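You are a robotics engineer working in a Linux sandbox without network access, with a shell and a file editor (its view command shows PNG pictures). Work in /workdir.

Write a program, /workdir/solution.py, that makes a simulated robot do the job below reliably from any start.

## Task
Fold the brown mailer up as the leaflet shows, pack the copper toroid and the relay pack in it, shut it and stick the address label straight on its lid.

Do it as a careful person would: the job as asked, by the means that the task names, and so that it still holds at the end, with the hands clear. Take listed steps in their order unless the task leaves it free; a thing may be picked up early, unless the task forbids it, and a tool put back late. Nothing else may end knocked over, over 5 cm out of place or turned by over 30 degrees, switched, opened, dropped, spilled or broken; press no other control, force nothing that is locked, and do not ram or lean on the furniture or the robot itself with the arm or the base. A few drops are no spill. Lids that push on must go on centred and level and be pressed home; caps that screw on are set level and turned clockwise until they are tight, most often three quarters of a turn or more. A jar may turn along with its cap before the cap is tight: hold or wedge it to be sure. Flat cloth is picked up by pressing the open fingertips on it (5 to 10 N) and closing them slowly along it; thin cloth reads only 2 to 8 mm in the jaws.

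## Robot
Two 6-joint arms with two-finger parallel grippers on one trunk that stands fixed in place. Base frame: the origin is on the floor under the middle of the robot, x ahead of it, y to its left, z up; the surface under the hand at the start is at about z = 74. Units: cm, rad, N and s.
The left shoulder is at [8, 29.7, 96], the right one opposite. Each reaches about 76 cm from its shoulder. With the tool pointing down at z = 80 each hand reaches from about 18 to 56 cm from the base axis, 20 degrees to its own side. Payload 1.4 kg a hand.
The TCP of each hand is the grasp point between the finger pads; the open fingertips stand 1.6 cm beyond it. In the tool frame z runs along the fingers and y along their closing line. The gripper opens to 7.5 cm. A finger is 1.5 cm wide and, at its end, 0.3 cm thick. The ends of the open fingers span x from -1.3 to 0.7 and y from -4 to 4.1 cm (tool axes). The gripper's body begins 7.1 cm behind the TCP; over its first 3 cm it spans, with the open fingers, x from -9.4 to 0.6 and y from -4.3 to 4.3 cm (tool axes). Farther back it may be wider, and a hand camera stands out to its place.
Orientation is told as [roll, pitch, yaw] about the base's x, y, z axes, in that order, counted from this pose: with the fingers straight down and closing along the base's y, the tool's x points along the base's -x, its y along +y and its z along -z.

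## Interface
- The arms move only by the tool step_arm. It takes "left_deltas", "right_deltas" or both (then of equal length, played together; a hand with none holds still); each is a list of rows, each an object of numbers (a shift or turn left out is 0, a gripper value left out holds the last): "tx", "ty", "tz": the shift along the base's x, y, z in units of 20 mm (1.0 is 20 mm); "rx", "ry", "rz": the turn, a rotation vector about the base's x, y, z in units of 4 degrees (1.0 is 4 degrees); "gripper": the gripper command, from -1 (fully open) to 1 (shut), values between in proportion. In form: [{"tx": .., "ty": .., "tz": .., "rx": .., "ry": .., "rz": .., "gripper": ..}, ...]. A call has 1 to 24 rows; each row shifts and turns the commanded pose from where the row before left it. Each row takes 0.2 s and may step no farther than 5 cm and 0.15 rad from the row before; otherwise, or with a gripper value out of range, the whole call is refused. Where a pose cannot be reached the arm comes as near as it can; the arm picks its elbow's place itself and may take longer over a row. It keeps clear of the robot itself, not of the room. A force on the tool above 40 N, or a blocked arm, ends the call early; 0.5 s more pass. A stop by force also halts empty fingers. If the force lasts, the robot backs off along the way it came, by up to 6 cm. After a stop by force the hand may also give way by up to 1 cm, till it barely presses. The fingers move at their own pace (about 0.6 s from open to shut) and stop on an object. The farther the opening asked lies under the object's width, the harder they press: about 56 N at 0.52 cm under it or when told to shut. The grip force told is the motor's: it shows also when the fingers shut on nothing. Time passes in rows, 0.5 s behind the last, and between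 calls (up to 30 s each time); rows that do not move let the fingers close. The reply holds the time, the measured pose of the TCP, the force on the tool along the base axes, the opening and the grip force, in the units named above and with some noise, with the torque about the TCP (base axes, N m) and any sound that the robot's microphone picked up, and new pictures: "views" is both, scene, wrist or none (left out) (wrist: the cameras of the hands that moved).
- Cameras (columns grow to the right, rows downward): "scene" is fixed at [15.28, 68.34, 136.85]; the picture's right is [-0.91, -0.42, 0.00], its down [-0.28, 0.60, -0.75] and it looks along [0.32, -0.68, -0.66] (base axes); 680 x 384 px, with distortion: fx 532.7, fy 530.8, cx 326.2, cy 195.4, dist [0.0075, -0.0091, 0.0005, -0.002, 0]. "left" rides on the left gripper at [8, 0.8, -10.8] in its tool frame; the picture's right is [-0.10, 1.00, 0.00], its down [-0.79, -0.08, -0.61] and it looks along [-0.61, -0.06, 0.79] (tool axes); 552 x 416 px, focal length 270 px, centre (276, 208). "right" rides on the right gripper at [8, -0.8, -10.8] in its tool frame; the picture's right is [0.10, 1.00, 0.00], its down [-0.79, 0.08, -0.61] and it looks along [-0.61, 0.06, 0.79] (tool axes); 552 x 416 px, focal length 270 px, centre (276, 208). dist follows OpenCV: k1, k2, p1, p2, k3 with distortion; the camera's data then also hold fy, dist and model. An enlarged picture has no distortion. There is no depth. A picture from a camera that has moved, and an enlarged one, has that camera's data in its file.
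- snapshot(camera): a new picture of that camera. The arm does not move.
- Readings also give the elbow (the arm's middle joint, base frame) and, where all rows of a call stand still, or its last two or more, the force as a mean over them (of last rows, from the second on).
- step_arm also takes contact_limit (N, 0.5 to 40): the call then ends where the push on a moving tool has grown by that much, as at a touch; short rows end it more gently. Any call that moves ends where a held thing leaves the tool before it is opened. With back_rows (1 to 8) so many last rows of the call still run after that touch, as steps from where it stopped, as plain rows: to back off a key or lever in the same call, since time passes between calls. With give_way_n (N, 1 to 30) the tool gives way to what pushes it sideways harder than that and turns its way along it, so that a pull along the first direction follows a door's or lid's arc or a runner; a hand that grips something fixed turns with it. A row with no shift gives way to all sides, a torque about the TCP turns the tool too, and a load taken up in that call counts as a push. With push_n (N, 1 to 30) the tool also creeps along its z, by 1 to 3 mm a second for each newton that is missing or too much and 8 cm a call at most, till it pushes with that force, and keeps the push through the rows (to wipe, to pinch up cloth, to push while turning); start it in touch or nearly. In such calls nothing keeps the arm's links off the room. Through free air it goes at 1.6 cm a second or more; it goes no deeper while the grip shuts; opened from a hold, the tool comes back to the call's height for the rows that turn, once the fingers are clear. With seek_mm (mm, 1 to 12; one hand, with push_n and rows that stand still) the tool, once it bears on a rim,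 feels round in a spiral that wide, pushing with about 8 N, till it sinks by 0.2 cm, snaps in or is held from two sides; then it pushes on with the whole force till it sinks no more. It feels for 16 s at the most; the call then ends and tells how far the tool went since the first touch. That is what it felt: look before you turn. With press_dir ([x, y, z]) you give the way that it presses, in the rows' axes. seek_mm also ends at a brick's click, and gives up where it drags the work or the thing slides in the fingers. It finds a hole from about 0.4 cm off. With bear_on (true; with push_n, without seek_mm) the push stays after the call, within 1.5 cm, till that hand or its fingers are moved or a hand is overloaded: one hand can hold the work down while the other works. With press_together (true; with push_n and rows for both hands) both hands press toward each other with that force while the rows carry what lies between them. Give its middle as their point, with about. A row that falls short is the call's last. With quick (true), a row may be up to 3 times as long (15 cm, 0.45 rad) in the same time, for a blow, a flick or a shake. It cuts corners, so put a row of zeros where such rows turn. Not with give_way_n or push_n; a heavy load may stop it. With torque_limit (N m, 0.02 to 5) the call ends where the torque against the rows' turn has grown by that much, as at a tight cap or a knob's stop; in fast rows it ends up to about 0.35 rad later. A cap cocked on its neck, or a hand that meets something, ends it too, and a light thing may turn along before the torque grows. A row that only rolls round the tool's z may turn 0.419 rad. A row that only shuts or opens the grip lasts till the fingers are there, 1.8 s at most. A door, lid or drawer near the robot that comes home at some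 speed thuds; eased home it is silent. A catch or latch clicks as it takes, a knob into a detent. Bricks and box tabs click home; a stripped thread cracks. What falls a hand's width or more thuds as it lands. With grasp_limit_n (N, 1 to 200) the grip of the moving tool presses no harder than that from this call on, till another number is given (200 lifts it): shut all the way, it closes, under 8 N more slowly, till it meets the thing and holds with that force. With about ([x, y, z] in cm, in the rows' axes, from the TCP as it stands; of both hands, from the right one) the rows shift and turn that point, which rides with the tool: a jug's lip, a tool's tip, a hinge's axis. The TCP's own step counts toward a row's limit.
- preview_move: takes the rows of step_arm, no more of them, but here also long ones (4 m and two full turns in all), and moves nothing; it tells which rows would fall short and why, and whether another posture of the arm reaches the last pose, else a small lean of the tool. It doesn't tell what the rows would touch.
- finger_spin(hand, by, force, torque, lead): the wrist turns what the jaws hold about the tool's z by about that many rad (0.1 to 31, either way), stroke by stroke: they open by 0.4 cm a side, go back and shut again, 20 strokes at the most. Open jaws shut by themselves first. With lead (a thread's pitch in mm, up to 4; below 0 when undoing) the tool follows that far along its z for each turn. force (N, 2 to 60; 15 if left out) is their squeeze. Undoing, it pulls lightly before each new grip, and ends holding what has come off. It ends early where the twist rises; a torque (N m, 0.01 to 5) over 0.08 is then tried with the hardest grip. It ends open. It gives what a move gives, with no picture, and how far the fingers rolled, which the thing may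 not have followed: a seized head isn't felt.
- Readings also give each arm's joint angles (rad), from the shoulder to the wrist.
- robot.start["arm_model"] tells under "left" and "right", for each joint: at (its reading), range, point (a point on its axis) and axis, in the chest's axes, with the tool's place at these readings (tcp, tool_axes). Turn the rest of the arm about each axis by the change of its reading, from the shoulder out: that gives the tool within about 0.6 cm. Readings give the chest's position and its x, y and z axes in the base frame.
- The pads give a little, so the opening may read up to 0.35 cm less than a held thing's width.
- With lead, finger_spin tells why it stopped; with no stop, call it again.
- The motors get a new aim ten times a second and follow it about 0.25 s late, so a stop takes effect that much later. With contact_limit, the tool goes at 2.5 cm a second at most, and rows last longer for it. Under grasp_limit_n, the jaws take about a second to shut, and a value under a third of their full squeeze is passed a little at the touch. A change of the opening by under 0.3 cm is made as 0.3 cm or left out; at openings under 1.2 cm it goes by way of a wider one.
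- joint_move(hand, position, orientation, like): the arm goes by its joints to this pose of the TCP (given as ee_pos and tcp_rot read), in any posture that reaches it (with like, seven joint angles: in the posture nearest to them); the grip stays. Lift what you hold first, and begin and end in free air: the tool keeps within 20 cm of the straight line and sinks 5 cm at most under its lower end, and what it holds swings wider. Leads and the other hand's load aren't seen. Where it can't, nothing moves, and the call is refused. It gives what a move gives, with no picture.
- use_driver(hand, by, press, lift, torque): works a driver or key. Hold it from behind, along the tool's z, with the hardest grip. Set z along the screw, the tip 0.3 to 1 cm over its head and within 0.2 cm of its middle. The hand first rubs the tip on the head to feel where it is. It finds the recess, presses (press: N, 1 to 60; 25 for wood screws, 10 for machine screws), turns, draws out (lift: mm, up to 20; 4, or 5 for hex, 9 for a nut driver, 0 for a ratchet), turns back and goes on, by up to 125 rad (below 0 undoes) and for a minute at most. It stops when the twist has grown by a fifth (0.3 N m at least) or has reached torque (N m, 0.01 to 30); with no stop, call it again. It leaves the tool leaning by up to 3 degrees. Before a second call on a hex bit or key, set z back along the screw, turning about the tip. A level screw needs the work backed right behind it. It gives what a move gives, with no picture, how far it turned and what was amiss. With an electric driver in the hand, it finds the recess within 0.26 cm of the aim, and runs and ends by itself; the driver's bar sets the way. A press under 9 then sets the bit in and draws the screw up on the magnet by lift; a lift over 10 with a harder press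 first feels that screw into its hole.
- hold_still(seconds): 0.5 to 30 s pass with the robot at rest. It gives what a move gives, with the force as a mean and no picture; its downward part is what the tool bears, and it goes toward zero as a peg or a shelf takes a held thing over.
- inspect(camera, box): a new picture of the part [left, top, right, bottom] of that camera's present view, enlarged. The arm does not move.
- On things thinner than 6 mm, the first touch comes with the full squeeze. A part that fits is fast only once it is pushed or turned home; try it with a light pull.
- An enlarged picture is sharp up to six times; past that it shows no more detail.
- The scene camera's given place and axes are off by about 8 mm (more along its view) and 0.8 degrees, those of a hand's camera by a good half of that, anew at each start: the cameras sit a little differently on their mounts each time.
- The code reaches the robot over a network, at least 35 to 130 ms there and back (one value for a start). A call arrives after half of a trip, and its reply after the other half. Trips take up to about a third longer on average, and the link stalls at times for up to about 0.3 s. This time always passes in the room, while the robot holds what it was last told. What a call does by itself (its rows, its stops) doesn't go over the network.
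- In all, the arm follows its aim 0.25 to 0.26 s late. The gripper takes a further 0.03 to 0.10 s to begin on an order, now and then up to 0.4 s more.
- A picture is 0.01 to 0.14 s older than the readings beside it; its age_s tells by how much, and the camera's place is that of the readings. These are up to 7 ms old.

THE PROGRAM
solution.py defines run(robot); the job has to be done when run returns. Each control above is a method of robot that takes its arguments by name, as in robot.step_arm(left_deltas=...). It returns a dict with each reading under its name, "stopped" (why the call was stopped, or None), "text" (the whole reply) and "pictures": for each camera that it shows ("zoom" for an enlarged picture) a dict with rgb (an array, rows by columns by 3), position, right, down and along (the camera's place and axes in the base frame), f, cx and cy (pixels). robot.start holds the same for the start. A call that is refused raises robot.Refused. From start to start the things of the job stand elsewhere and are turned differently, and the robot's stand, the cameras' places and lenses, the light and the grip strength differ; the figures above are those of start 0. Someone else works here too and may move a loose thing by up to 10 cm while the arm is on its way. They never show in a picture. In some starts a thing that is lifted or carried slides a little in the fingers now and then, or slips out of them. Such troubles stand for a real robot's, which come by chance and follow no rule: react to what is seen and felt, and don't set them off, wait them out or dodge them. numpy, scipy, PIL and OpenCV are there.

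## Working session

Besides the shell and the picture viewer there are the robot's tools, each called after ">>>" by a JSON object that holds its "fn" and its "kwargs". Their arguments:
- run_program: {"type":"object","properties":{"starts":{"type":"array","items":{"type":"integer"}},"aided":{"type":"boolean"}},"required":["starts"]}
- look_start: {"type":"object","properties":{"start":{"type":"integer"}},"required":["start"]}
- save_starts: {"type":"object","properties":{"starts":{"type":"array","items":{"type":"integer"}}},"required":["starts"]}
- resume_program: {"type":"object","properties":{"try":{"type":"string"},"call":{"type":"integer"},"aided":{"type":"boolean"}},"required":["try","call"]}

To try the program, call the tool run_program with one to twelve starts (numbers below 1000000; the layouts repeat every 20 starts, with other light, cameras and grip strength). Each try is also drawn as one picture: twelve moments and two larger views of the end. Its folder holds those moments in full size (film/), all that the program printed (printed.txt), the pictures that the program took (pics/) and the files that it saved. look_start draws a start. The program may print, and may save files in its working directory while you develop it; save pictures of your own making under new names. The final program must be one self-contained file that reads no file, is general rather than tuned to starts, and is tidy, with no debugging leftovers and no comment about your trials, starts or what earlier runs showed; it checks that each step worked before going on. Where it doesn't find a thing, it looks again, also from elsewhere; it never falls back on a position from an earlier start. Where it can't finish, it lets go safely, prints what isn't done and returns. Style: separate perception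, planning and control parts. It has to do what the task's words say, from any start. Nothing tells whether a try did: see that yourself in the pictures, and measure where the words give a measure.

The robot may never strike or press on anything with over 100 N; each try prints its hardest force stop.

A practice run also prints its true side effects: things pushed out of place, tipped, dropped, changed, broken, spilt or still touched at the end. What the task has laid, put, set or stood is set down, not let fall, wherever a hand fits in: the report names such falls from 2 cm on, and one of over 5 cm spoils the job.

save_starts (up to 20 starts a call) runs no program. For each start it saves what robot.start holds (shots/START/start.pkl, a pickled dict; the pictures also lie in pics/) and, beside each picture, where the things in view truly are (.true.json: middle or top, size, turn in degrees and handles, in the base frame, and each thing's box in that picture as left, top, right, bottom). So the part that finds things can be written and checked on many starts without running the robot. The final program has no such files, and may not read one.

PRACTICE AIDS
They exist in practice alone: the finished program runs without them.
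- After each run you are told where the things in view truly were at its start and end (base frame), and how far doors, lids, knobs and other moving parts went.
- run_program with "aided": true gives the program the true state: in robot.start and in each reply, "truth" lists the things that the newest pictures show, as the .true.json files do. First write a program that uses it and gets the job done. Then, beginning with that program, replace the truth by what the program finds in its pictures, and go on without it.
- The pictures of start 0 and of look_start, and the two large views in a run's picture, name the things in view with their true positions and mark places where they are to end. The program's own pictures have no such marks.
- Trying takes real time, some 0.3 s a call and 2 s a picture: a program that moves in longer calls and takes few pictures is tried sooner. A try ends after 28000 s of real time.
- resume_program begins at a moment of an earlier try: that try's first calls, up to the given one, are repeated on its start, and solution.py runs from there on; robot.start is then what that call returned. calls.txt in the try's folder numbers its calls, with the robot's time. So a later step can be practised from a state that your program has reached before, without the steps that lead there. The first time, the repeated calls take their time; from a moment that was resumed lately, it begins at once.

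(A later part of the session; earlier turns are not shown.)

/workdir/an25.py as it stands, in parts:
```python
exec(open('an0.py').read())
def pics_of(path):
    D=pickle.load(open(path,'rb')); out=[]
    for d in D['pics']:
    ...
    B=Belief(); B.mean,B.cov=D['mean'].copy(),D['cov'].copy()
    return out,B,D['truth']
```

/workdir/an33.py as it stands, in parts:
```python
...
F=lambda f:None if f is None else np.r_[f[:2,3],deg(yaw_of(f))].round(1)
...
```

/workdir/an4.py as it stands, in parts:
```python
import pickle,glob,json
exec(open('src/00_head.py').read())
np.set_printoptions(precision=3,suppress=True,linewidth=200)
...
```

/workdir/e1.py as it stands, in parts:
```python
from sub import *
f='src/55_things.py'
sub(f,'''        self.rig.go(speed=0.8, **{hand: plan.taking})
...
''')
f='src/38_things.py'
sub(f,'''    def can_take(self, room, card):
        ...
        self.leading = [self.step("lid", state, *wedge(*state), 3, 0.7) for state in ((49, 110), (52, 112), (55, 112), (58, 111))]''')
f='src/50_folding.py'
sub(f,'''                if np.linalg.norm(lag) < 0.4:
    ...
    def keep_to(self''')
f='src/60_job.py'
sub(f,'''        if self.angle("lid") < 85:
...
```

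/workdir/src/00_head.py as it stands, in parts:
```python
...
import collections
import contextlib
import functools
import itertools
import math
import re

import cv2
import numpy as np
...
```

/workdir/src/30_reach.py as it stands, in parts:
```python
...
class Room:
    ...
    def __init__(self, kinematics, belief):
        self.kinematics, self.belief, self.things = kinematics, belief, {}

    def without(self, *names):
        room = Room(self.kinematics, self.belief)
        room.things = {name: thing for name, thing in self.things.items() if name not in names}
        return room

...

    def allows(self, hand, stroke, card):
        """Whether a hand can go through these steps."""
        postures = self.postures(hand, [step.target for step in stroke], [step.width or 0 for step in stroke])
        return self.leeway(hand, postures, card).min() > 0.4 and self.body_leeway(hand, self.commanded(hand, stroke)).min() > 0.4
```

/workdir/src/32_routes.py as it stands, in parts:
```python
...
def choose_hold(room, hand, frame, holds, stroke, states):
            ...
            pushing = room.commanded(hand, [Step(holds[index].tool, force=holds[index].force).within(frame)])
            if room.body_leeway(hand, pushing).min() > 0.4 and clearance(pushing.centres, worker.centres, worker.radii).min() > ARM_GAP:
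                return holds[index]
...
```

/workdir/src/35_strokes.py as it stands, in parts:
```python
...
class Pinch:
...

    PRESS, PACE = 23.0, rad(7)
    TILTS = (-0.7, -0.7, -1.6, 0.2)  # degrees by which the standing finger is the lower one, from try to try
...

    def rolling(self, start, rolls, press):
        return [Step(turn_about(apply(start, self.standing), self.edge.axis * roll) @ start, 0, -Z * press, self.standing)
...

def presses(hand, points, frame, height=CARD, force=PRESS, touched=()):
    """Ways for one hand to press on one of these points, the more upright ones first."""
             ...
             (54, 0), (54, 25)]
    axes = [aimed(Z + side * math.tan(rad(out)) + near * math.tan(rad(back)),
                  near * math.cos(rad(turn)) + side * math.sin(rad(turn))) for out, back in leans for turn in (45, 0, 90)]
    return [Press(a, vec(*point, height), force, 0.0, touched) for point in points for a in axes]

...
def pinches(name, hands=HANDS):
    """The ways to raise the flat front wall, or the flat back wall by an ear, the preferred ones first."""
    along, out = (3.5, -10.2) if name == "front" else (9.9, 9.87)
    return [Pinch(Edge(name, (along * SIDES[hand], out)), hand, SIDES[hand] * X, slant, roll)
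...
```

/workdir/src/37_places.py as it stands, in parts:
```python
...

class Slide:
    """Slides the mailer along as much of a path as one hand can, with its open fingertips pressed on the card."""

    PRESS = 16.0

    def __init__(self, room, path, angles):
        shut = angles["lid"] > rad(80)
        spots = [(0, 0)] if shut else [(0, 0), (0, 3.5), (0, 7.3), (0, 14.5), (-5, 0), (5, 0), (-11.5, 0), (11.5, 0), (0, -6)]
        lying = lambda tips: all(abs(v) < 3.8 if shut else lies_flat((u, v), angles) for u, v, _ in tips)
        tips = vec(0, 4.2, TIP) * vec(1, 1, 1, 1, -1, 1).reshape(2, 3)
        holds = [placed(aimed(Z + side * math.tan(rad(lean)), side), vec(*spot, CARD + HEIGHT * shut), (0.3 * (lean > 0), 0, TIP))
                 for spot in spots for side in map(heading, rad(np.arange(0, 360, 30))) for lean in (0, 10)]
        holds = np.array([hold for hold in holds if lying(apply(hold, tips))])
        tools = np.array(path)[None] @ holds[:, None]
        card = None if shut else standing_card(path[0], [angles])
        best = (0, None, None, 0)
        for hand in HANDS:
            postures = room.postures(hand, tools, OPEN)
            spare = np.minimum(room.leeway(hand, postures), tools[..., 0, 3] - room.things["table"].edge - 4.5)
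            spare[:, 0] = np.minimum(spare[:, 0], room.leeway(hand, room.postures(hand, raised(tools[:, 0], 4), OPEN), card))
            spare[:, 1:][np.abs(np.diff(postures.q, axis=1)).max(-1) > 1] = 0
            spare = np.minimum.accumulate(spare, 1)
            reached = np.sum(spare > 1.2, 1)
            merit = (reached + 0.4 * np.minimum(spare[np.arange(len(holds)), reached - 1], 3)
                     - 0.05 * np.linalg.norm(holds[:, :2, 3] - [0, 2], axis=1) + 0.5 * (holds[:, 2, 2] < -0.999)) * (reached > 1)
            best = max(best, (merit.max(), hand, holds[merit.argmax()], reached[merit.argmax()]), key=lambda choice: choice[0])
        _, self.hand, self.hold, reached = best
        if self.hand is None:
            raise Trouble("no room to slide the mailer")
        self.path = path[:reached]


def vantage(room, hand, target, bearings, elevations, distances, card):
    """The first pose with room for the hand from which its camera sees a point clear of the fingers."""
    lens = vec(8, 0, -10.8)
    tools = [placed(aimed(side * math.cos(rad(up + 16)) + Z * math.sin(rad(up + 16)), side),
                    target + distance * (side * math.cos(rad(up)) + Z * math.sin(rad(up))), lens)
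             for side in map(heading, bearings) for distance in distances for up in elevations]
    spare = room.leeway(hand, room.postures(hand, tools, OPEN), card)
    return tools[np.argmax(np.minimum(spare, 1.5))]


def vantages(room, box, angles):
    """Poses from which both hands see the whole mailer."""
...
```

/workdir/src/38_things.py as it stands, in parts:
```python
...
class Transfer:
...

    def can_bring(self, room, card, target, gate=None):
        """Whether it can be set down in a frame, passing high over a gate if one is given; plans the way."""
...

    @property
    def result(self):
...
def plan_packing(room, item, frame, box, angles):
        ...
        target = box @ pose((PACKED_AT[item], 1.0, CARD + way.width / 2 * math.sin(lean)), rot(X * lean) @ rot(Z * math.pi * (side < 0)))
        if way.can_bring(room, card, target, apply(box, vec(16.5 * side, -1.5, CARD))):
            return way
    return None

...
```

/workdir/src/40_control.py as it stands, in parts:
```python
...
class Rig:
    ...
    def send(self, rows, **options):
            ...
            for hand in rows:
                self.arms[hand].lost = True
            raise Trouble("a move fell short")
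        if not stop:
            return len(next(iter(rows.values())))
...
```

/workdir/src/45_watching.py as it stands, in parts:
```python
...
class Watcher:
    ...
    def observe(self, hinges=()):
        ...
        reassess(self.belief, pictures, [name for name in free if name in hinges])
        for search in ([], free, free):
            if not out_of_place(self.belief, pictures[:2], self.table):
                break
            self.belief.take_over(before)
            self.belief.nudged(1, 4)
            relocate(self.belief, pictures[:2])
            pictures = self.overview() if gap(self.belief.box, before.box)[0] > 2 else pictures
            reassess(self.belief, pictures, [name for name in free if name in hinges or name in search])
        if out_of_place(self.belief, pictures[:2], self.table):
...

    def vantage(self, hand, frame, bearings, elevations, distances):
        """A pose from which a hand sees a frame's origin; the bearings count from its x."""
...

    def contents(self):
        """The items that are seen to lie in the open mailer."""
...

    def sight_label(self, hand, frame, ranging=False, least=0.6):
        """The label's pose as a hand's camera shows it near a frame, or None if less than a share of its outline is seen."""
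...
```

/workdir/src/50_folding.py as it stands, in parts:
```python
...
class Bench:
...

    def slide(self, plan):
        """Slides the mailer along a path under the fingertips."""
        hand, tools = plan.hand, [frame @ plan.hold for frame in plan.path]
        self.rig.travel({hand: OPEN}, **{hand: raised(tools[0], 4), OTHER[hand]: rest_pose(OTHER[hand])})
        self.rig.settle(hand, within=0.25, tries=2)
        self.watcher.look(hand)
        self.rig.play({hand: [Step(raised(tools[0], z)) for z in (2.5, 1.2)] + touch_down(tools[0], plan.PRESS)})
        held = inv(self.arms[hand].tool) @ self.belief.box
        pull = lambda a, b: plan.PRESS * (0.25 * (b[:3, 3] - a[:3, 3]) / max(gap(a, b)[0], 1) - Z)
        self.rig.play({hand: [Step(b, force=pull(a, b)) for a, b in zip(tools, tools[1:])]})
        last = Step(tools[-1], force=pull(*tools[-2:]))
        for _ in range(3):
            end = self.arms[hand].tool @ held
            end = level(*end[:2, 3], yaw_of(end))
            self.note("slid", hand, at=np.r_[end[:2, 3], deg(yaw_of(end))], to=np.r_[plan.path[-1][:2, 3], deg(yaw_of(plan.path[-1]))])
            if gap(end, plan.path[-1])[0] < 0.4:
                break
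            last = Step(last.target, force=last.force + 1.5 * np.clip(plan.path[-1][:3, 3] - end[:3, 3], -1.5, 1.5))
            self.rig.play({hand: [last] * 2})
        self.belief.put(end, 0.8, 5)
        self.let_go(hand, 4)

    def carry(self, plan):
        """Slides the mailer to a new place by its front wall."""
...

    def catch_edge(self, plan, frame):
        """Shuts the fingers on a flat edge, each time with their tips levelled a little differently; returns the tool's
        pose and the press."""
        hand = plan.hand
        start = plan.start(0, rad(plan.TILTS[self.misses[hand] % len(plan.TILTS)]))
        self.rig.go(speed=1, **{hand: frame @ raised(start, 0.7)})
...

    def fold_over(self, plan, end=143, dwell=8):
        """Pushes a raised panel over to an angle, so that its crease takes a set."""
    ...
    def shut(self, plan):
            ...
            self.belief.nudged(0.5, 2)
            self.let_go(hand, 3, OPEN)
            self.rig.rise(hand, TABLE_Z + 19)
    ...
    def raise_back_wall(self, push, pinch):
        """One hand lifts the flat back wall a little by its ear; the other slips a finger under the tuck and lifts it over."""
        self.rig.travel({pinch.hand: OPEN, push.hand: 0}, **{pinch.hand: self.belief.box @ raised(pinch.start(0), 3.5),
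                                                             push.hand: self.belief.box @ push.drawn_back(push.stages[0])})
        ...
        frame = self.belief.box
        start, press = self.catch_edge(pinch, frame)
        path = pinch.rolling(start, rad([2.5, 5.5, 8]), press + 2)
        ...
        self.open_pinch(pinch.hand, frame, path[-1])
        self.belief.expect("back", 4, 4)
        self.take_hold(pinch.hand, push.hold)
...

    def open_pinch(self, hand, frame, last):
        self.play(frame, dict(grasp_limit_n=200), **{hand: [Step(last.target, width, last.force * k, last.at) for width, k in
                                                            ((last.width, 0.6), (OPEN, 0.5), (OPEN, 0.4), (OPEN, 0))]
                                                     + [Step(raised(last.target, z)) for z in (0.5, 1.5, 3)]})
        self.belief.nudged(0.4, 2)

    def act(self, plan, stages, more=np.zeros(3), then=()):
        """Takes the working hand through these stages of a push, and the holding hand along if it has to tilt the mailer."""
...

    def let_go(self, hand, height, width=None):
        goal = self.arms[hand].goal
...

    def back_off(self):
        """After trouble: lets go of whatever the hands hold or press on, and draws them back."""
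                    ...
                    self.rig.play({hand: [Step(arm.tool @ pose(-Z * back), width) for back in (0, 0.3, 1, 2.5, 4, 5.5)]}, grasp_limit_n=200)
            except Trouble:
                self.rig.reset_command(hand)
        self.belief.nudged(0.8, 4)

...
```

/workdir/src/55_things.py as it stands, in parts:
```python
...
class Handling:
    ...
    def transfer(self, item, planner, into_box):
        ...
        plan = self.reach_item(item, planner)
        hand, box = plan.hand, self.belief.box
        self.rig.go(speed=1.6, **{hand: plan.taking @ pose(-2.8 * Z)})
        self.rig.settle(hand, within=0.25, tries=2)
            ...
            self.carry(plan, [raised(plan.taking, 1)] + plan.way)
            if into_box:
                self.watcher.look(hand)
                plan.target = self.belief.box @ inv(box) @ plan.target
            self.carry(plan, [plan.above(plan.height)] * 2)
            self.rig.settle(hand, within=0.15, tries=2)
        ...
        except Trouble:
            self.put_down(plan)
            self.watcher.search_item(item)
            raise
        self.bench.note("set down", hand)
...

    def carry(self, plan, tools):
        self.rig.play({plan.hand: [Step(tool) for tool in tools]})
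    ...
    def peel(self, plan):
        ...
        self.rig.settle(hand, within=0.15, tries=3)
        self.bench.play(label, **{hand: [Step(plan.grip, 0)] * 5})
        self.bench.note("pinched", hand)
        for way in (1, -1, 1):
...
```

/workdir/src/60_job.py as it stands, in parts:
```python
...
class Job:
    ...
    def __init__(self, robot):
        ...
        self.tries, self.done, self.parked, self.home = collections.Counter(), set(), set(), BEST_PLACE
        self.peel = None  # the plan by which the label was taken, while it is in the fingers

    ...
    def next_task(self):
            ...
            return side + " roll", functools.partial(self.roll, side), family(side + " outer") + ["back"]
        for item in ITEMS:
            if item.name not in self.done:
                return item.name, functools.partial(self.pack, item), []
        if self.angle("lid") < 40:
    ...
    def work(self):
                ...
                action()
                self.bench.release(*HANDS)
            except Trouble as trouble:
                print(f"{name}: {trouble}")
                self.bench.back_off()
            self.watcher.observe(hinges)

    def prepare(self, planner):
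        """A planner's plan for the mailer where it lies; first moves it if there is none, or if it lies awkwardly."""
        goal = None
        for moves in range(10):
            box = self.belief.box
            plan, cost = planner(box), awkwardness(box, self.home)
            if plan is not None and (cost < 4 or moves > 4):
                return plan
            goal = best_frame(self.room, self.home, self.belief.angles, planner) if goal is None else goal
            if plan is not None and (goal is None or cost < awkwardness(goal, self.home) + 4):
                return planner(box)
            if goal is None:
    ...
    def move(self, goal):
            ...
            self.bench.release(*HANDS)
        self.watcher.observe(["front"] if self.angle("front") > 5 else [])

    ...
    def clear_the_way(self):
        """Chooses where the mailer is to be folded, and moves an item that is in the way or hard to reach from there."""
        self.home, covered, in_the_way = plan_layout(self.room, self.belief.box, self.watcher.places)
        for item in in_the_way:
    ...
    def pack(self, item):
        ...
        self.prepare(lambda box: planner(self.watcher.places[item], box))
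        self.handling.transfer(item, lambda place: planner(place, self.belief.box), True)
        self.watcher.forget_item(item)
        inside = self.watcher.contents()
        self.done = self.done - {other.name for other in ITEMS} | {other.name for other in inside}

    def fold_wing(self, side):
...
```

```bash
cd /workdir; cat sub.py; cp -r src old/src_ctx17; cat > ed1.py <<'E'
from sub import *
# ---- two-hand slide
between('src/37_places.py','class Slide:','def vantage(','''class Slide:
    """Slides the mailer along as much of a path as both hands can, with their shut fingertips pressed on the card."""

    PRESS, DRAG = 12.0, 0.27  # N; and the share of that which it takes to move the card
    SPOTS = [(side * u, v) for side in (-1, 1) for u, v in
             ((17.8, 0), (11.6, 0), (6.5, -2.5), (6.5, 2.5), (6, -7.4), (6, 7.4), (5.5, 12.4), (5.5, 16.6), (3.5, 21.3))]
    LEANS = ((6, 0), (14, 6), (10, -12), (24, 8), (10, 20), (22, 22), (34, 12))  # toward the hand's side, and toward the robot

    def __init__(self, room, path, angles):
        shut, path = angles["lid"] > rad(80), path[:32]
        spots = np.array([(u, 0, HEIGHT + CARD) for u in (-6.3, 6.3)] if shut else
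                         [(*spot, CARD) for spot in self.SPOTS if lies_flat(spot, angles)])
        card = None if shut else standing_card(path[0], [angles])
        tracks = np.stack([apply(frame, spots) for frame in path], 1)
        merit = lambda a, b, count: count + 0.08 * min(np.linalg.norm(spots[a.spot] - spots[b.spot]), 24) - 0.06 * (a.lean + b.lean)
        pairs = [(a, b) for a, b in itertools.product(*[self.ways(room, hand, tracks, card) for hand in HANDS])
                 if np.linalg.norm(spots[a.spot] - spots[b.spot]) > 10]
        best, bound = (-np.inf, None, 0), lambda pair: merit(*pair, min(way.count for way in pair))
        for a, b in sorted(pairs, key=bound, reverse=True)[:150]:
            if bound((a, b)) <= best[0]:
                break
            count = min(a.count, b.count)
            count = np.sum(np.minimum.accumulate(clearance(a.centres[:count], b.centres[:count], a.radii)) > ARM_GAP + 1.5)
            if count > 1 and merit(a, b, count) > best[0]:
                best = (merit(a, b, count), (a, b), count)
        if best[1] is None:
            raise Trouble("no room to slide the mailer")
        self.path = path[:best[2]]
        self.tools = {hand: way.tools[:best[2]] for hand, way in zip(HANDS, best[1])}

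    def ways(self, room, hand, tracks, card):
        """For each spot's track, the poses of a hand that follow it farthest."""
        side = -SIDES[hand] * Y
        leans = [(lean, turn) for lean in self.LEANS for turn in (45, 0, 90)]
        tools = np.array([Press(leaning_axes(side, -X, *lean, turn), np.zeros(3)).tool for lean, turn in leans])
        tools = tools[None, :, None] + np.pad(tracks[:, None, :, :, None], [(0, 0)] * 3 + [(0, 1), (3, 0)])
        postures = room.postures(hand, tools)
        spare = np.minimum(room.leeway(hand, postures), room.body_leeway(hand, postures) - 1.5 - room.caution)
        spare = np.minimum(spare, tracks[:, None, :, 0] - room.things["table"].edge - 1)
        spare[..., 0] = np.minimum(spare[..., 0], room.leeway(hand, room.postures(hand, raised(tools[:, :, 0], 3)), card))
        spare[..., 1:][np.abs(np.diff(postures.q, axis=2)).max(-1) > 1] = 0
        counts = np.sum(np.minimum.accumulate(spare, 2) > 1.2, 2)
        slants = np.array([math.hypot(*lean) for lean, _ in leans])
        return [types.SimpleNamespace(spot=spot, count=counts[spot, k], lean=slants[k], tools=tools[spot, k],
                                      centres=postures.centres[spot, k], radii=postures.radii)
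                for spot in range(len(tracks)) for k in np.argsort(0.06 * slants - counts[spot], kind="stable")[:8] if counts[spot, k] > 1]


''')
sub('src/00_head.py','import re\n','import re\nimport types\n')
sub('src/35_strokes.py','''def presses(hand,''','''def leaning_axes(side, near, out, back, turn):
    """Tool axes that lean by so many degrees toward two directions, the camera being turned from the second toward the first."""
    return aimed(Z + side * math.tan(rad(out)) + near * math.tan(rad(back)), near * math.cos(rad(turn)) + side * math.sin(rad(turn)))


def presses(hand,''')
sub('src/35_strokes.py','''    axes = [aimed(Z + side * math.tan(rad(out)) + near * math.tan(rad(back)),
                  near * math.cos(rad(turn)) + side * math.sin(rad(turn))) for out, back in leans for turn in (45, 0, 90)]
''','''    axes = [leaning_axes(side, near, *lean, turn) for lean in leans for turn in (45, 0, 90)]
''')
between('src/50_folding.py','    def slide(self, plan):','    def carry(self','''    def slide(self, plan):
        """Slides the mailer along a path under the fingertips."""
        self.rig.travel(dict.fromkeys(HANDS, 0), **{hand: raised(tools[0], 3) for hand, tools in plan.tools.items()})
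        self.rig.settle(*HANDS, within=0.25, tries=2)
        self.watcher.look(*HANDS)
        self.rig.play({hand: [Step(raised(tools[0], z)) for z in (2, 1.1)] + touch_down(tools[0], plan.PRESS) for hand, tools in plan.tools.items()})
        tips = lambda: np.array([apply(self.arms[hand].tool, FINGERTIP) for hand in HANDS]) * [1, 1, 0]
        held, more = apply(inv(self.belief.box), tips()), np.zeros((2, 3))
        pull = lambda way: plan.PRESS * (plan.DRAG * way / max(np.linalg.norm(way), 0.5) - Z)
        self.rig.play({hand: [Step(b, force=pull((b - a)[:3, 3])) for a, b in zip(tools, tools[1:])] for hand, tools in plan.tools.items()})
        for _ in range(4):
            lags = apply(plan.path[-1], held) - tips()
            self.note("slid", "left", lags=lags[:, :2].ravel(), right=self.rig.reply["right_wrist_force"])
            if np.linalg.norm(lags, axis=1).max() < 0.4:
                break
            more += np.clip(lags, -1.2, 1.2)
            self.rig.play({hand: [Step(plan.tools[hand][-1], force=pull(lag) + extra)] * 2 for hand, lag, extra in zip(HANDS, lags, more)})
        (u, v, _), (x, y, _) = held[1] - held[0], np.diff(tips(), axis=0)[0]
        turn = math.atan2(y, x) - math.atan2(v, u)
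        self.belief.put(level(*(tips().mean(0) - rot(Z * turn) @ held.mean(0))[:2], turn), 0.8, 4)
        self.let_go(HANDS, 3)

''')
between('src/50_folding.py','    def let_go(self','    def back_off(','''    def let_go(self, hands, height, width=None):
        goals = {hand: self.arms[hand].goal for hand in hands}
        self.rig.play({hand: [Step(goal, force=-Z * press) for press in (4, 0)] + [Step(raised(goal, z), width) for z in (0.5, 1.5, height)]
                       for hand, goal in goals.items()})

''')
sub('src/50_folding.py','self.let_go(hand, 3, OPEN)','self.let_go([hand], 3, OPEN)')
# ---- caution
sub('src/30_reach.py','''        self.kinematics, self.belief, self.things = kinematics, belief, {}
''','''        self.kinematics, self.belief, self.things = kinematics, belief, {}
        self.caution = 0.0  # more distance to keep from the robot itself, after it has refused a move
''')
sub('src/30_reach.py','''        room = Room(self.kinematics, self.belief)
''','''        room = copy.copy(self)
''')
sub('src/00_head.py','import contextlib\n','import contextlib\nimport copy\n')
sub('src/30_reach.py','''        return self.leeway(hand, postures, card).min() > 0.4 and self.body_leeway(hand, self.commanded(hand, stroke)).min() > 0.4''',
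'''        return (self.leeway(hand, postures, card).min() > margin
                and self.body_leeway(hand, self.commanded(hand, stroke)).min() > 0.4 + self.caution)''')
sub('src/30_reach.py','def allows(self, hand, stroke, card):','def allows(self, hand, stroke, card, margin=0.4):')
sub('src/32_routes.py','''            if room.body_leeway(hand, pushing).min() > 0.4 and clearance(pushing.centres, worker.centres, worker.radii).min() > ARM_GAP:''',
'''            if min(room.body_leeway(hand, pushing).min() - 0.4, clearance(pushing.centres, worker.centres, worker.radii).min() - ARM_GAP) > room.caution:''')
sub('src/40_control.py','''                self.arms[hand].lost = True
''','''                self.arms[hand].lost = True
            self.room.caution = min(self.room.caution + 0.4, 1.6)
''')
# ---- pinch
between('src/35_strokes.py','    PRESS, PACE = 23.0','    def rolling(self','''    PRESS, GRIP, FIRST_ROLL = 19.0, 8.0, rad(8)
    TRIES = ((0, 0.45), (-0.8, 0.65), (0.3, 0.55), (-1.5, 0.35))  # degrees by which the standing finger is lower; gap left at the edge

    def __init__(self, edge, hand, side, slant, roll):
        self.edge, self.hand, self.roll = edge, hand, rad(roll)
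        upright = aimed(Z + side * math.tan(rad(slant)), side)
        outer, self.middle = np.sign(upright[:, 1] @ edge.out) * Y, vec(0.45 * np.sign(slant), 0, TIP)
        self.catching, self.standing = self.middle + 3.73 * outer, self.middle - 3.8 * outer
        self.axes = rot(-edge.axis * (CARD + 0.03) / OPEN) @ upright
        self.stroke = [Step(raised(self.start(), 2.5), OPEN)] + self.rolling(self.start(), np.linspace(0, self.roll, 3), self.PRESS + 8)

    def start(self, angle=0.0, attempt=0):
        """The tool's pose before its fingers shut on a panel that stands at this angle."""
        tilt, gap = self.TRIES[attempt % len(self.TRIES)]
        spot = self.edge.hinge * [1, 1, 0] + self.edge.out * (self.edge.length * math.cos(angle) + gap + 0.3 * (angle > 0))
        level = placed(self.axes, spot, self.catching)
        if angle > 0:
            return turn_about(apply(level, self.standing), self.edge.axis * 0.3 * self.edge.length * math.sin(angle) / OPEN) @ level
        return turn_about(apply(level, self.middle), self.edge.axis * rad(tilt)) @ level

''')
sub('src/35_strokes.py','(9.9, 9.87)','(10.1, 9.86)')
between('src/50_folding.py','    def catch_edge(self','    def fold_over(self','''    def catch_edge(self, plan, frame, angle=0.0):
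        """Shuts the fingers on an edge, from try to try a little differently, and raises it a bit; returns the tool's
        first pose, the press and the last step."""
        hand, arm, gently = plan.hand, self.arms[plan.hand], dict(grasp_limit_n=plan.GRIP)
        start, at = plan.start(angle, self.misses[hand]), plan.standing if angle else plan.middle
        self.misses[hand] += 1
        self.rig.go(speed=1, **{hand: frame @ raised(start, 0.7 + plan.edge.length * math.sin(angle))})
        self.rig.settle(hand, within=0.1)
        if angle:
            self.rig.go(speed=0.5, **{hand: frame @ raised(start, 0.7)})
        press = self.stand_on(plan, frame, start, at)
        self.play(frame, gently, **{hand: [Step(start, 6.0, -Z * press, at)] * 5})
        caught, path = arm.opening, plan.rolling(start, plan.FIRST_ROLL * np.arange(1, 5) / 4, press + 2)
        self.play(frame, gently, **{hand: path})
        self.note("catch", hand, attempt=self.misses[hand], caught=caught, press=press)
        if arm.opening < max(caught - 0.45, 5.7) - 0.5 * (angle > 0):
            self.open_pinch(hand, frame, path[-1])
            raise Trouble("the fingers did not catch the edge")
        self.misses[hand] -= 1
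        return start, press + 2, path[-1]

    def pinch(self, plan):
        """Raises a panel's edge with one hand."""
        hand, name, other = plan.hand, plan.edge.name, OTHER[plan.hand]
        self.rig.travel({hand: OPEN}, **{hand: self.belief.box @ raised(plan.start(), 3.5), other: rest_pose(other)})
        self.watcher.look(hand)
        frame, angle = self.belief.box, slope(self.belief.angles, name)
        start, press, _ = self.catch_edge(plan, frame, angle * (angle > rad(4)))
        path = plan.rolling(start, np.linspace(plan.FIRST_ROLL, plan.roll, 9)[1:], press)
        self.play(frame, **{hand: path})
        self.note("rolled", hand)
        self.open_pinch(hand, frame, path[-1])
        self.belief.expect(name, deg(self.belief.angles[name]) + 12, 8)

''')
between('src/50_folding.py','''        start, press = self.catch_edge(pinch, frame)''','''        self.belief.expect("back", 4, 4)''','''        *_, lifting = self.catch_edge(pinch, frame)
        self.reach_in(push)
        self.open_pinch(pinch.hand, frame, lifting)
''')
sub('src/50_folding.py','raised(pinch.start(0), 3.5)','raised(pinch.start(), 3.5)')
between('src/50_folding.py','    def open_pinch(self','    def act(self','''    def open_pinch(self, hand, frame, last):
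        self.play(frame, **{hand: [Step(last.target, width, last.force * share, last.at)
                                   for width, share in ((last.width, 0.6), (OPEN, 0.5), (OPEN, 0.4), (OPEN, 0))]})
        self.play(frame, dict(grasp_limit_n=200), **{hand: [Step(raised(last.target, z)) for z in (0.5, 1.5, 3)]})
        self.belief.nudged(0.5, 2)

''')
sub('src/50_folding.py','''            except Trouble:
                self.rig.reset_command(hand)
''','''                self.rig.grip(hand, arm.width)
            except Trouble:
                self.rig.reset_command(hand)
''')
# ---- transfer margins
between('src/38_things.py','    def can_bring(self','    @property','''    def can_bring(self, room, card, target, stations=()):
        """Whether it can be set down in a frame, by way of some stations, at the last of which it is raised; plans the way."""
        self.target, self.height = target, self.HIGH if stations else self.LOW
        stroke = [Step(self.above(0) @ pose(-Z * back), self.width + self.PLAY) for back in (0, self.height + 1)]
        if not room.allows(self.hand, stroke, card):
            return False
        over = [pose(station - target[:3, 3]) @ self.above(0) for station in stations]
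        corners = [raised(tool, self.LOW) for tool in [self.taking] + over] + [raised(tool, self.height) for tool in over[-1:]]
        corners.append(self.above(self.height))
        self.way = corners[:1] + [tool for a, b in zip(corners, corners[1:]) for tool in glide(room, self.hand, a, b)]
        hull = np.vstack([apply(tool @ inv(self.turn @ self.grip), self.item.hull) for tool in self.way])
        if min(thing.distance(hull).min() for thing in room.things.values()) < 0.4:
            return False
        centres, radii = (postures := room.postures(self.hand, self.way, self.width)).centres, postures.radii
        if len(card) and min(cKDTree(card).query(hull)[0].min() + 0.7, (cKDTree(card).query(centres)[0] - radii).min()) < 1.6:
            return False
        return room.allows(self.hand, [Step(tool, self.width) for tool in self.way + [self.above(self.height / 2)]], card)

''')
sub('src/38_things.py','''        if way.can_bring(room, card, target, apply(box, vec(16.5 * side, -1.5, CARD))):
            return way
''','''        for stations in ([(17.5, -1.5)], [(23, 2), (17.5, -1.5)]):
            if way.can_bring(room, card, target, [apply(box, vec(u * side, v, CARD)) for u, v in stations]):
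                return way
''')
sub('src/55_things.py','''            if into_box:
                self.watcher.look(hand)
                plan.target = self.belief.box @ inv(box) @ plan.target
''','''            if into_box:
                self.aim_at_box(plan)
''')
sub('src/55_things.py','        hand, box = plan.hand, self.belief.box\n','        hand = plan.hand\n')
sub('src/55_things.py','''    def carry(self, plan, tools):''','''    def aim_at_box(self, plan):
        """From over the mailer, corrects where the item is to go; takes it back the way it came if the mailer is gone."""
        box = self.belief.box
        try:
            self.watcher.look(plan.hand)
        except Trouble:
            self.carry(plan, plan.way[::-1])
            raise
        plan.target = self.belief.box @ inv(box) @ plan.target

    def carry(self, plan, tools):''')
sub('src/55_things.py','''            self.put_down(plan)
            self.watcher.search_item(item)
''','''            self.put_down(plan)
            self.watcher.forget_item(item)
''')
# ---- label closing
sub('src/55_things.py','''        self.bench.play(label, **{hand: [Step(plan.grip, 0)] * 5})
''','''        for limit in (15, 200):
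            with contextlib.suppress(Trouble):
                self.bench.play(label, dict(grasp_limit_n=limit), **{hand: [Step(plan.grip, 0)] * 5})
''')
# ---- vantages for either hand
between('src/37_places.py','def vantage(','def vantages(','''def vantage(room, hand, target, bearings, elevations, distances, card):
    """The first pose with room for the hand from which its camera sees a point clear of the fingers; failing that, the roomiest."""
    lens = vec(8, 0, -10.8)
    tools = [placed(aimed(side * math.cos(rad(up + 16)) + Z * math.sin(rad(up + 16)), side),
                    target + distance * (side * math.cos(rad(up)) + Z * math.sin(rad(up))), lens)
             for side in map(heading, bearings) for distance in distances for up in elevations]
    spare = room.leeway(hand, room.postures(hand, tools, OPEN), card)
    return tools[np.argmax(np.minimum(spare, 1.5))]


''')
between('src/45_watching.py','    def contents(self):','    def sight_label(self','''    def visit_any(self, vantage):
        """Takes the hand that has the more room for it to its vantage; returns that hand."""
        tools = {hand: vantage(hand) for hand in HANDS}
        hand = max(HANDS, key=lambda hand: min(1.4, self.room.leeway(hand, self.room.postures(hand, tools[hand], OPEN))))
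        self.visit(hand, tools[hand])
        return hand

    def contents(self):
        """The items that are seen to lie in the open mailer."""
        hand = self.visit_any(lambda hand: self.vantage(hand, self.belief.box, SIDES[hand] * vec(20, 0, 40, 60, 90) - 90, (72, 66, 60), (30, 27)))
        picture, = self.pictures(hand)
        return [item for item in ITEMS if item.lies_in(picture, self.belief.box)]

    def label_on_lid(self):
        hand = self.visit_any(self.over_lid)
        self.look(hand)
        label = self.sight_label(hand, self.belief.box @ LABEL_PLACE)
        if label is None:
            raise Trouble("the label is not on the lid")
        return label

''')
sub('src/45_watching.py','''        for search in ([], free, free):
            if not out_of_place(self.belief, pictures[:2], self.table):
                break
            self.belief.take_over(before)
            self.belief.nudged(1, 4)
            relocate(self.belief, pictures[:2])
''','''        flat = all(angle < rad(30) for angle in before.angles.values())
        for search in ([], free, free):
            if not out_of_place(self.belief, pictures[:2], self.table):
                break
            self.belief.take_over(before)
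            self.belief.nudged(1, 4)
            if flat and search and (frame := find_blank(pictures := self.tour(0))) is not None:
                self.belief.put(frame, 2, 6)
            relocate(self.belief, pictures[:2])
''')
sub('src/45_watching.py','''            pictures = self.overview() if gap(self.belief.box, before.box)[0] > 2 else pictures
''','''            pictures = self.overview()
''')
# ---- job
sub('src/60_job.py','''        for item in ITEMS:
            if item.name not in self.done:
''','''        if self.unchecked:
            return "contents", self.check_contents, []
        for item in ITEMS:
            if item.name not in self.done:
''')
sub('src/60_job.py','''        self.peel = None  #''','''        self.unchecked = False  # whether an item has been handled since the last look into the mailer
        self.peel = None  #''')
sub('src/60_job.py','''        self.handling.transfer(item, lambda place: planner(place, self.belief.box), True)
        self.watcher.forget_item(item)
        inside = self.watcher.contents()
        self.done = self.done - {other.name for other in ITEMS} | {other.name for other in inside}
''','''        self.unchecked = True
        self.handling.transfer(item, lambda place: planner(place, self.belief.box), True)
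        self.watcher.forget_item(item)

    def check_contents(self):
        inside = self.watcher.contents()
        for item in inside:
            self.watcher.forget_item(item)
        self.done = self.done - {item.name for item in ITEMS} | {item.name for item in inside}
        self.unchecked, self.tries["contents"] = False, 0
''')
sub('src/60_job.py','''        self.home, covered, in_the_way = plan_layout(''','''        for item in set(ITEMS) - set(self.watcher.places):
            self.watcher.search_item(item)
        self.home, covered, in_the_way = plan_layout(''')
sub('src/60_job.py','''                self.bench.release(*HANDS)
            except Trouble as trouble:
                print(f"{name}: {trouble}")
                self.bench.back_off()
            self.watcher.observe(hinges)
''','''                self.bench.release(*HANDS)
                self.room.caution = 0.0
            except Trouble as trouble:
                print(f"{name}: {trouble}")
                self.bench.back_off()
            self.review(hinges)

    def review(self, hinges):
        """Measures the mailer anew; tries again if that fails."""
        for _ in range(2):
            try:
                return self.watcher.observe(hinges)
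            except Trouble as trouble:
                print(f"looking: {trouble}")
                self.bench.back_off()
        return self.watcher.observe(hinges)
''')
sub('src/60_job.py','''        self.watcher.observe(["front"] if self.angle("front") > 5 else [])''','''        self.review(["front"] if self.angle("front") > 5 else [])''')
E
python3 ed1.py; grep -n "start(0\|\.TILTS\|PACE" src/*.py; cat > an41.py <<'E'
exec(open('an33.py').read())
import glob,re,os
for s in (40,41,43,44,45,46,47,48,49,51,52,53):
    tr='128_start%d'%s; out=open('runs/%s/out.txt'%tr).read(); m=re.search(r'TASK front call (\d+)',out)
    if not m: print(s,'no front'); continue
    st,R,B,places=state(tr,int(m[1])); home=st['job']['home']; t0=time.time()
    pl=lambda f:fitting(R,f,front_wall_raisings(B.angles),B.angles,'front')
    goal=best_frame(R,home,B.angles,pl); box=B.box; print(s,F(box),'home',F(home),'goal',F(goal),'%.0fs'%(time.time()-t0),flush=True)
    for k in range(7):
        if goal is None or gap(box,goal)[0]+gap(box,goal)[1]<.01: break
        t0=time.time(); path=plan_slide(R,box,goal,B.angles); t1=time.time()
        try: sl=Slide(R,path,B.angles)
        except Trouble as t: print('   ',t); break
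        print('    %d/%d'%(len(sl.path),len(path)),F(sl.path[-1]),[(apply(inv(box)@sl.tools[h][0],FINGERTIP)[:2].round(),deg(np.arccos(-sl.tools[h][0][2,2])).round()) for h in HANDS],'%.1f %.1fs'%(t1-t0,time.time()-t1),flush=True); box=sl.path[-1]
E
python3 an41.py
```

```text
def sub(f,a,b,n=1):
    s=open(f).read(); assert a in s,(f,a); open(f,'w').write(s.replace(a,b) if n==0 else s.replace(a,b,n))
def between(f,a,b,new):
    s=open(f).read(); i=s.index(a); j=s.index(b,i) if b else len(s); open(f,'w').write(s[:i]+new+s[j:])
40 [  30.1    9.4 -117.5] home [ 37.5   0.  -92. ] goal None 2s
41 [ 36.3  -9.3 123.7] home [ 37.5   0.  -92. ] goal [ 37.5   0.  -92. ] 1s
    30/38 [  37.2   -2.  -123.2] [(array([ 6., -7.]), np.float64(6.0)), (array([-5., 12.]), np.float64(25.0))] 0.0 3.1s
    9/9 [ 37.5   0.  -92. ] [(array([-17.,   1.]), np.float64(6.0)), (array([17., -0.]), np.float64(6.0))] 0.0 0.6s
43 [ 33.7  -6.5 -92. ] home [ 37.5   0.  -92. ] goal [ 39.   0. -92.] 1s
    8/8 [ 39.   0. -92.] [(array([-17.,   0.]), np.float64(6.0)), (array([17.,  0.]), np.float64(6.0))] 0.0 0.5s
44 [ 28.    2.  -67.9] home [ 37.5   0.  -92. ] goal [  33.    0. -127.] 3s
    18/18 [  33.    0. -127.] [(array([-11.,  -0.]), np.float64(15.0)), (array([6., 7.]), np.float64(6.0))] 7.1 1.3s
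45 [ 43.4   6.1 -84.9] home [ 37.5   0.  -92. ] goal [ 37.5   0.  -92. ] 1s
    9/9 [ 37.5   0.  -92. ] [(array([-17.,   0.]), np.float64(6.0)), (array([17.,  0.]), np.float64(6.0))] 7.6 0.6s
46 [  39.8  -18.6 -122.6] home [ 37.5   0.  -92. ] goal [ 37.5   0.  -92. ] 1s
    20/20 [ 37.5   0.  -92. ] [(array([-6., -7.]), np.float64(15.0)), (array([17., -0.]), np.float64(6.0))] 7.6 1.1s
47 [ 38.2 -14.   34.7] home [ 37.5   6.  -92. ] goal [ 37.5  18.  -92. ] 1s
    32/33 [ 37.3  17.3 -88. ] [(array([-6., 16.]), np.float64(6.0)), (array([ 6., -7.]), np.float64(6.0))] 7.3 1.9s
    2/2 [ 37.5  18.  -92. ] [(array([-17.,   0.]), np.float64(6.0)), (array([17.,  0.]), np.float64(6.0))] 0.0 0.2s
48 [  39.4   -0.2 -114.7] home [ 37.5  -6.  -92. ] goal [ 37.5  -6.  -92. ] 1s
    7/7 [ 37.5  -6.  -92. ] [(array([-17.,   0.]), np.float64(6.0)), (array([17., -0.]), np.float64(6.0))] 0.0 0.5s
49 [ 25.9  -1.4 -97.4] home [ 37.5   6.  -92. ] goal [ 36. -15. -92.] 1s
    16/16 [ 36. -15. -92.] [(array([-17.,   0.]), np.float64(6.0)), (array([11., -0.]), np.float64(6.0))] 0.0 0.9s
51 [ 20.3  -0.3 -95.5] home [ 37.5   3.  -92. ] goal [ 33.   3. -92.] 1s
    12/12 [ 33.   3. -92.] [(array([-17.,  -0.]), np.float64(15.0)), (array([5., 8.]), np.float64(6.0))] 0.0 0.7s
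52 [ 23.1  -9.2 -87.8] home [ 37.5   0.  -92. ] goal [ 37.5  12.  -92. ] 1s
    24/24 [ 37.5  12.  -92. ] [(array([-5.,  8.]), np.float64(6.0)), (array([17.,  0.]), np.float64(6.0))] 8.1 1.4s
53 [ 28.1  -6.4 -87.6] home [ 37.5   9.  -92. ] goal [ 37.5   9.  -92. ] 1s
    17/17 [ 37.5   9.  -92. ] [(array([-17.,   0.]), np.float64(6.0)), (array([17.,  0.]), np.float64(6.0))] 0.0 1.0s
```

```bash
cd /workdir; cat > an42.py <<'E'
exec(open('an33.py').read())
import glob,re,os
ims=[]
for s in (40,44,49,51,52,47):
    tr='128_start%d'%s; out=open('runs/%s/out.txt'%tr).read(); m=re.search(r'TASK front call (\d+)',out)
    st,R,B,places=state(tr,int(m[1])); tb=R.things['table']
    im=np.dstack([np.uint8((tb.away>0)*120+tb.bare*100)]*3).copy()
    px=lambda P:np.int32((np.asarray(P)[...,:2]-TABLE_GRID[0,0,:2])/CELL)[...,::-1]
    for t,c in zip(Model(B.box,B.angles).poses,PANELS.values()): cv2.polylines(im,[px(apply(t,c[3])).copy()],True,(0,0,255))
    for n,th in R.things.items():
        if n!='table': cv2.polylines(im,[px(apply(th.place,th.half*np.array([[1,1,0],[1,-1,0],[-1,-1,0],[-1,1,0]]))).copy()],True,(255,0,0))
    for x in (16.6,30,40,50,60): cv2.line(im,tuple(px([x,-60]).tolist()),tuple(px([x,60]).tolist()),(0,160,0))
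    cv2.imwrite('v/m%d.png'%s,im[::-1,::-1]); ims.append('v/m%d.png'%s)
os.system('python3 mont.py v/a.jpg 3 560 '+' '.join(ims)); print(CELL,TABLE_GRID.shape,TABLE_GRID[0,0])
E
python3 an42.py; python3 mont.py v/b.jpg 2 700 runs/128_start40/film/00_0s.png runs/128_start44/film/00_0s.png
```

```text
0.5 (160, 248, 3) [  6. -62.  74.]
```

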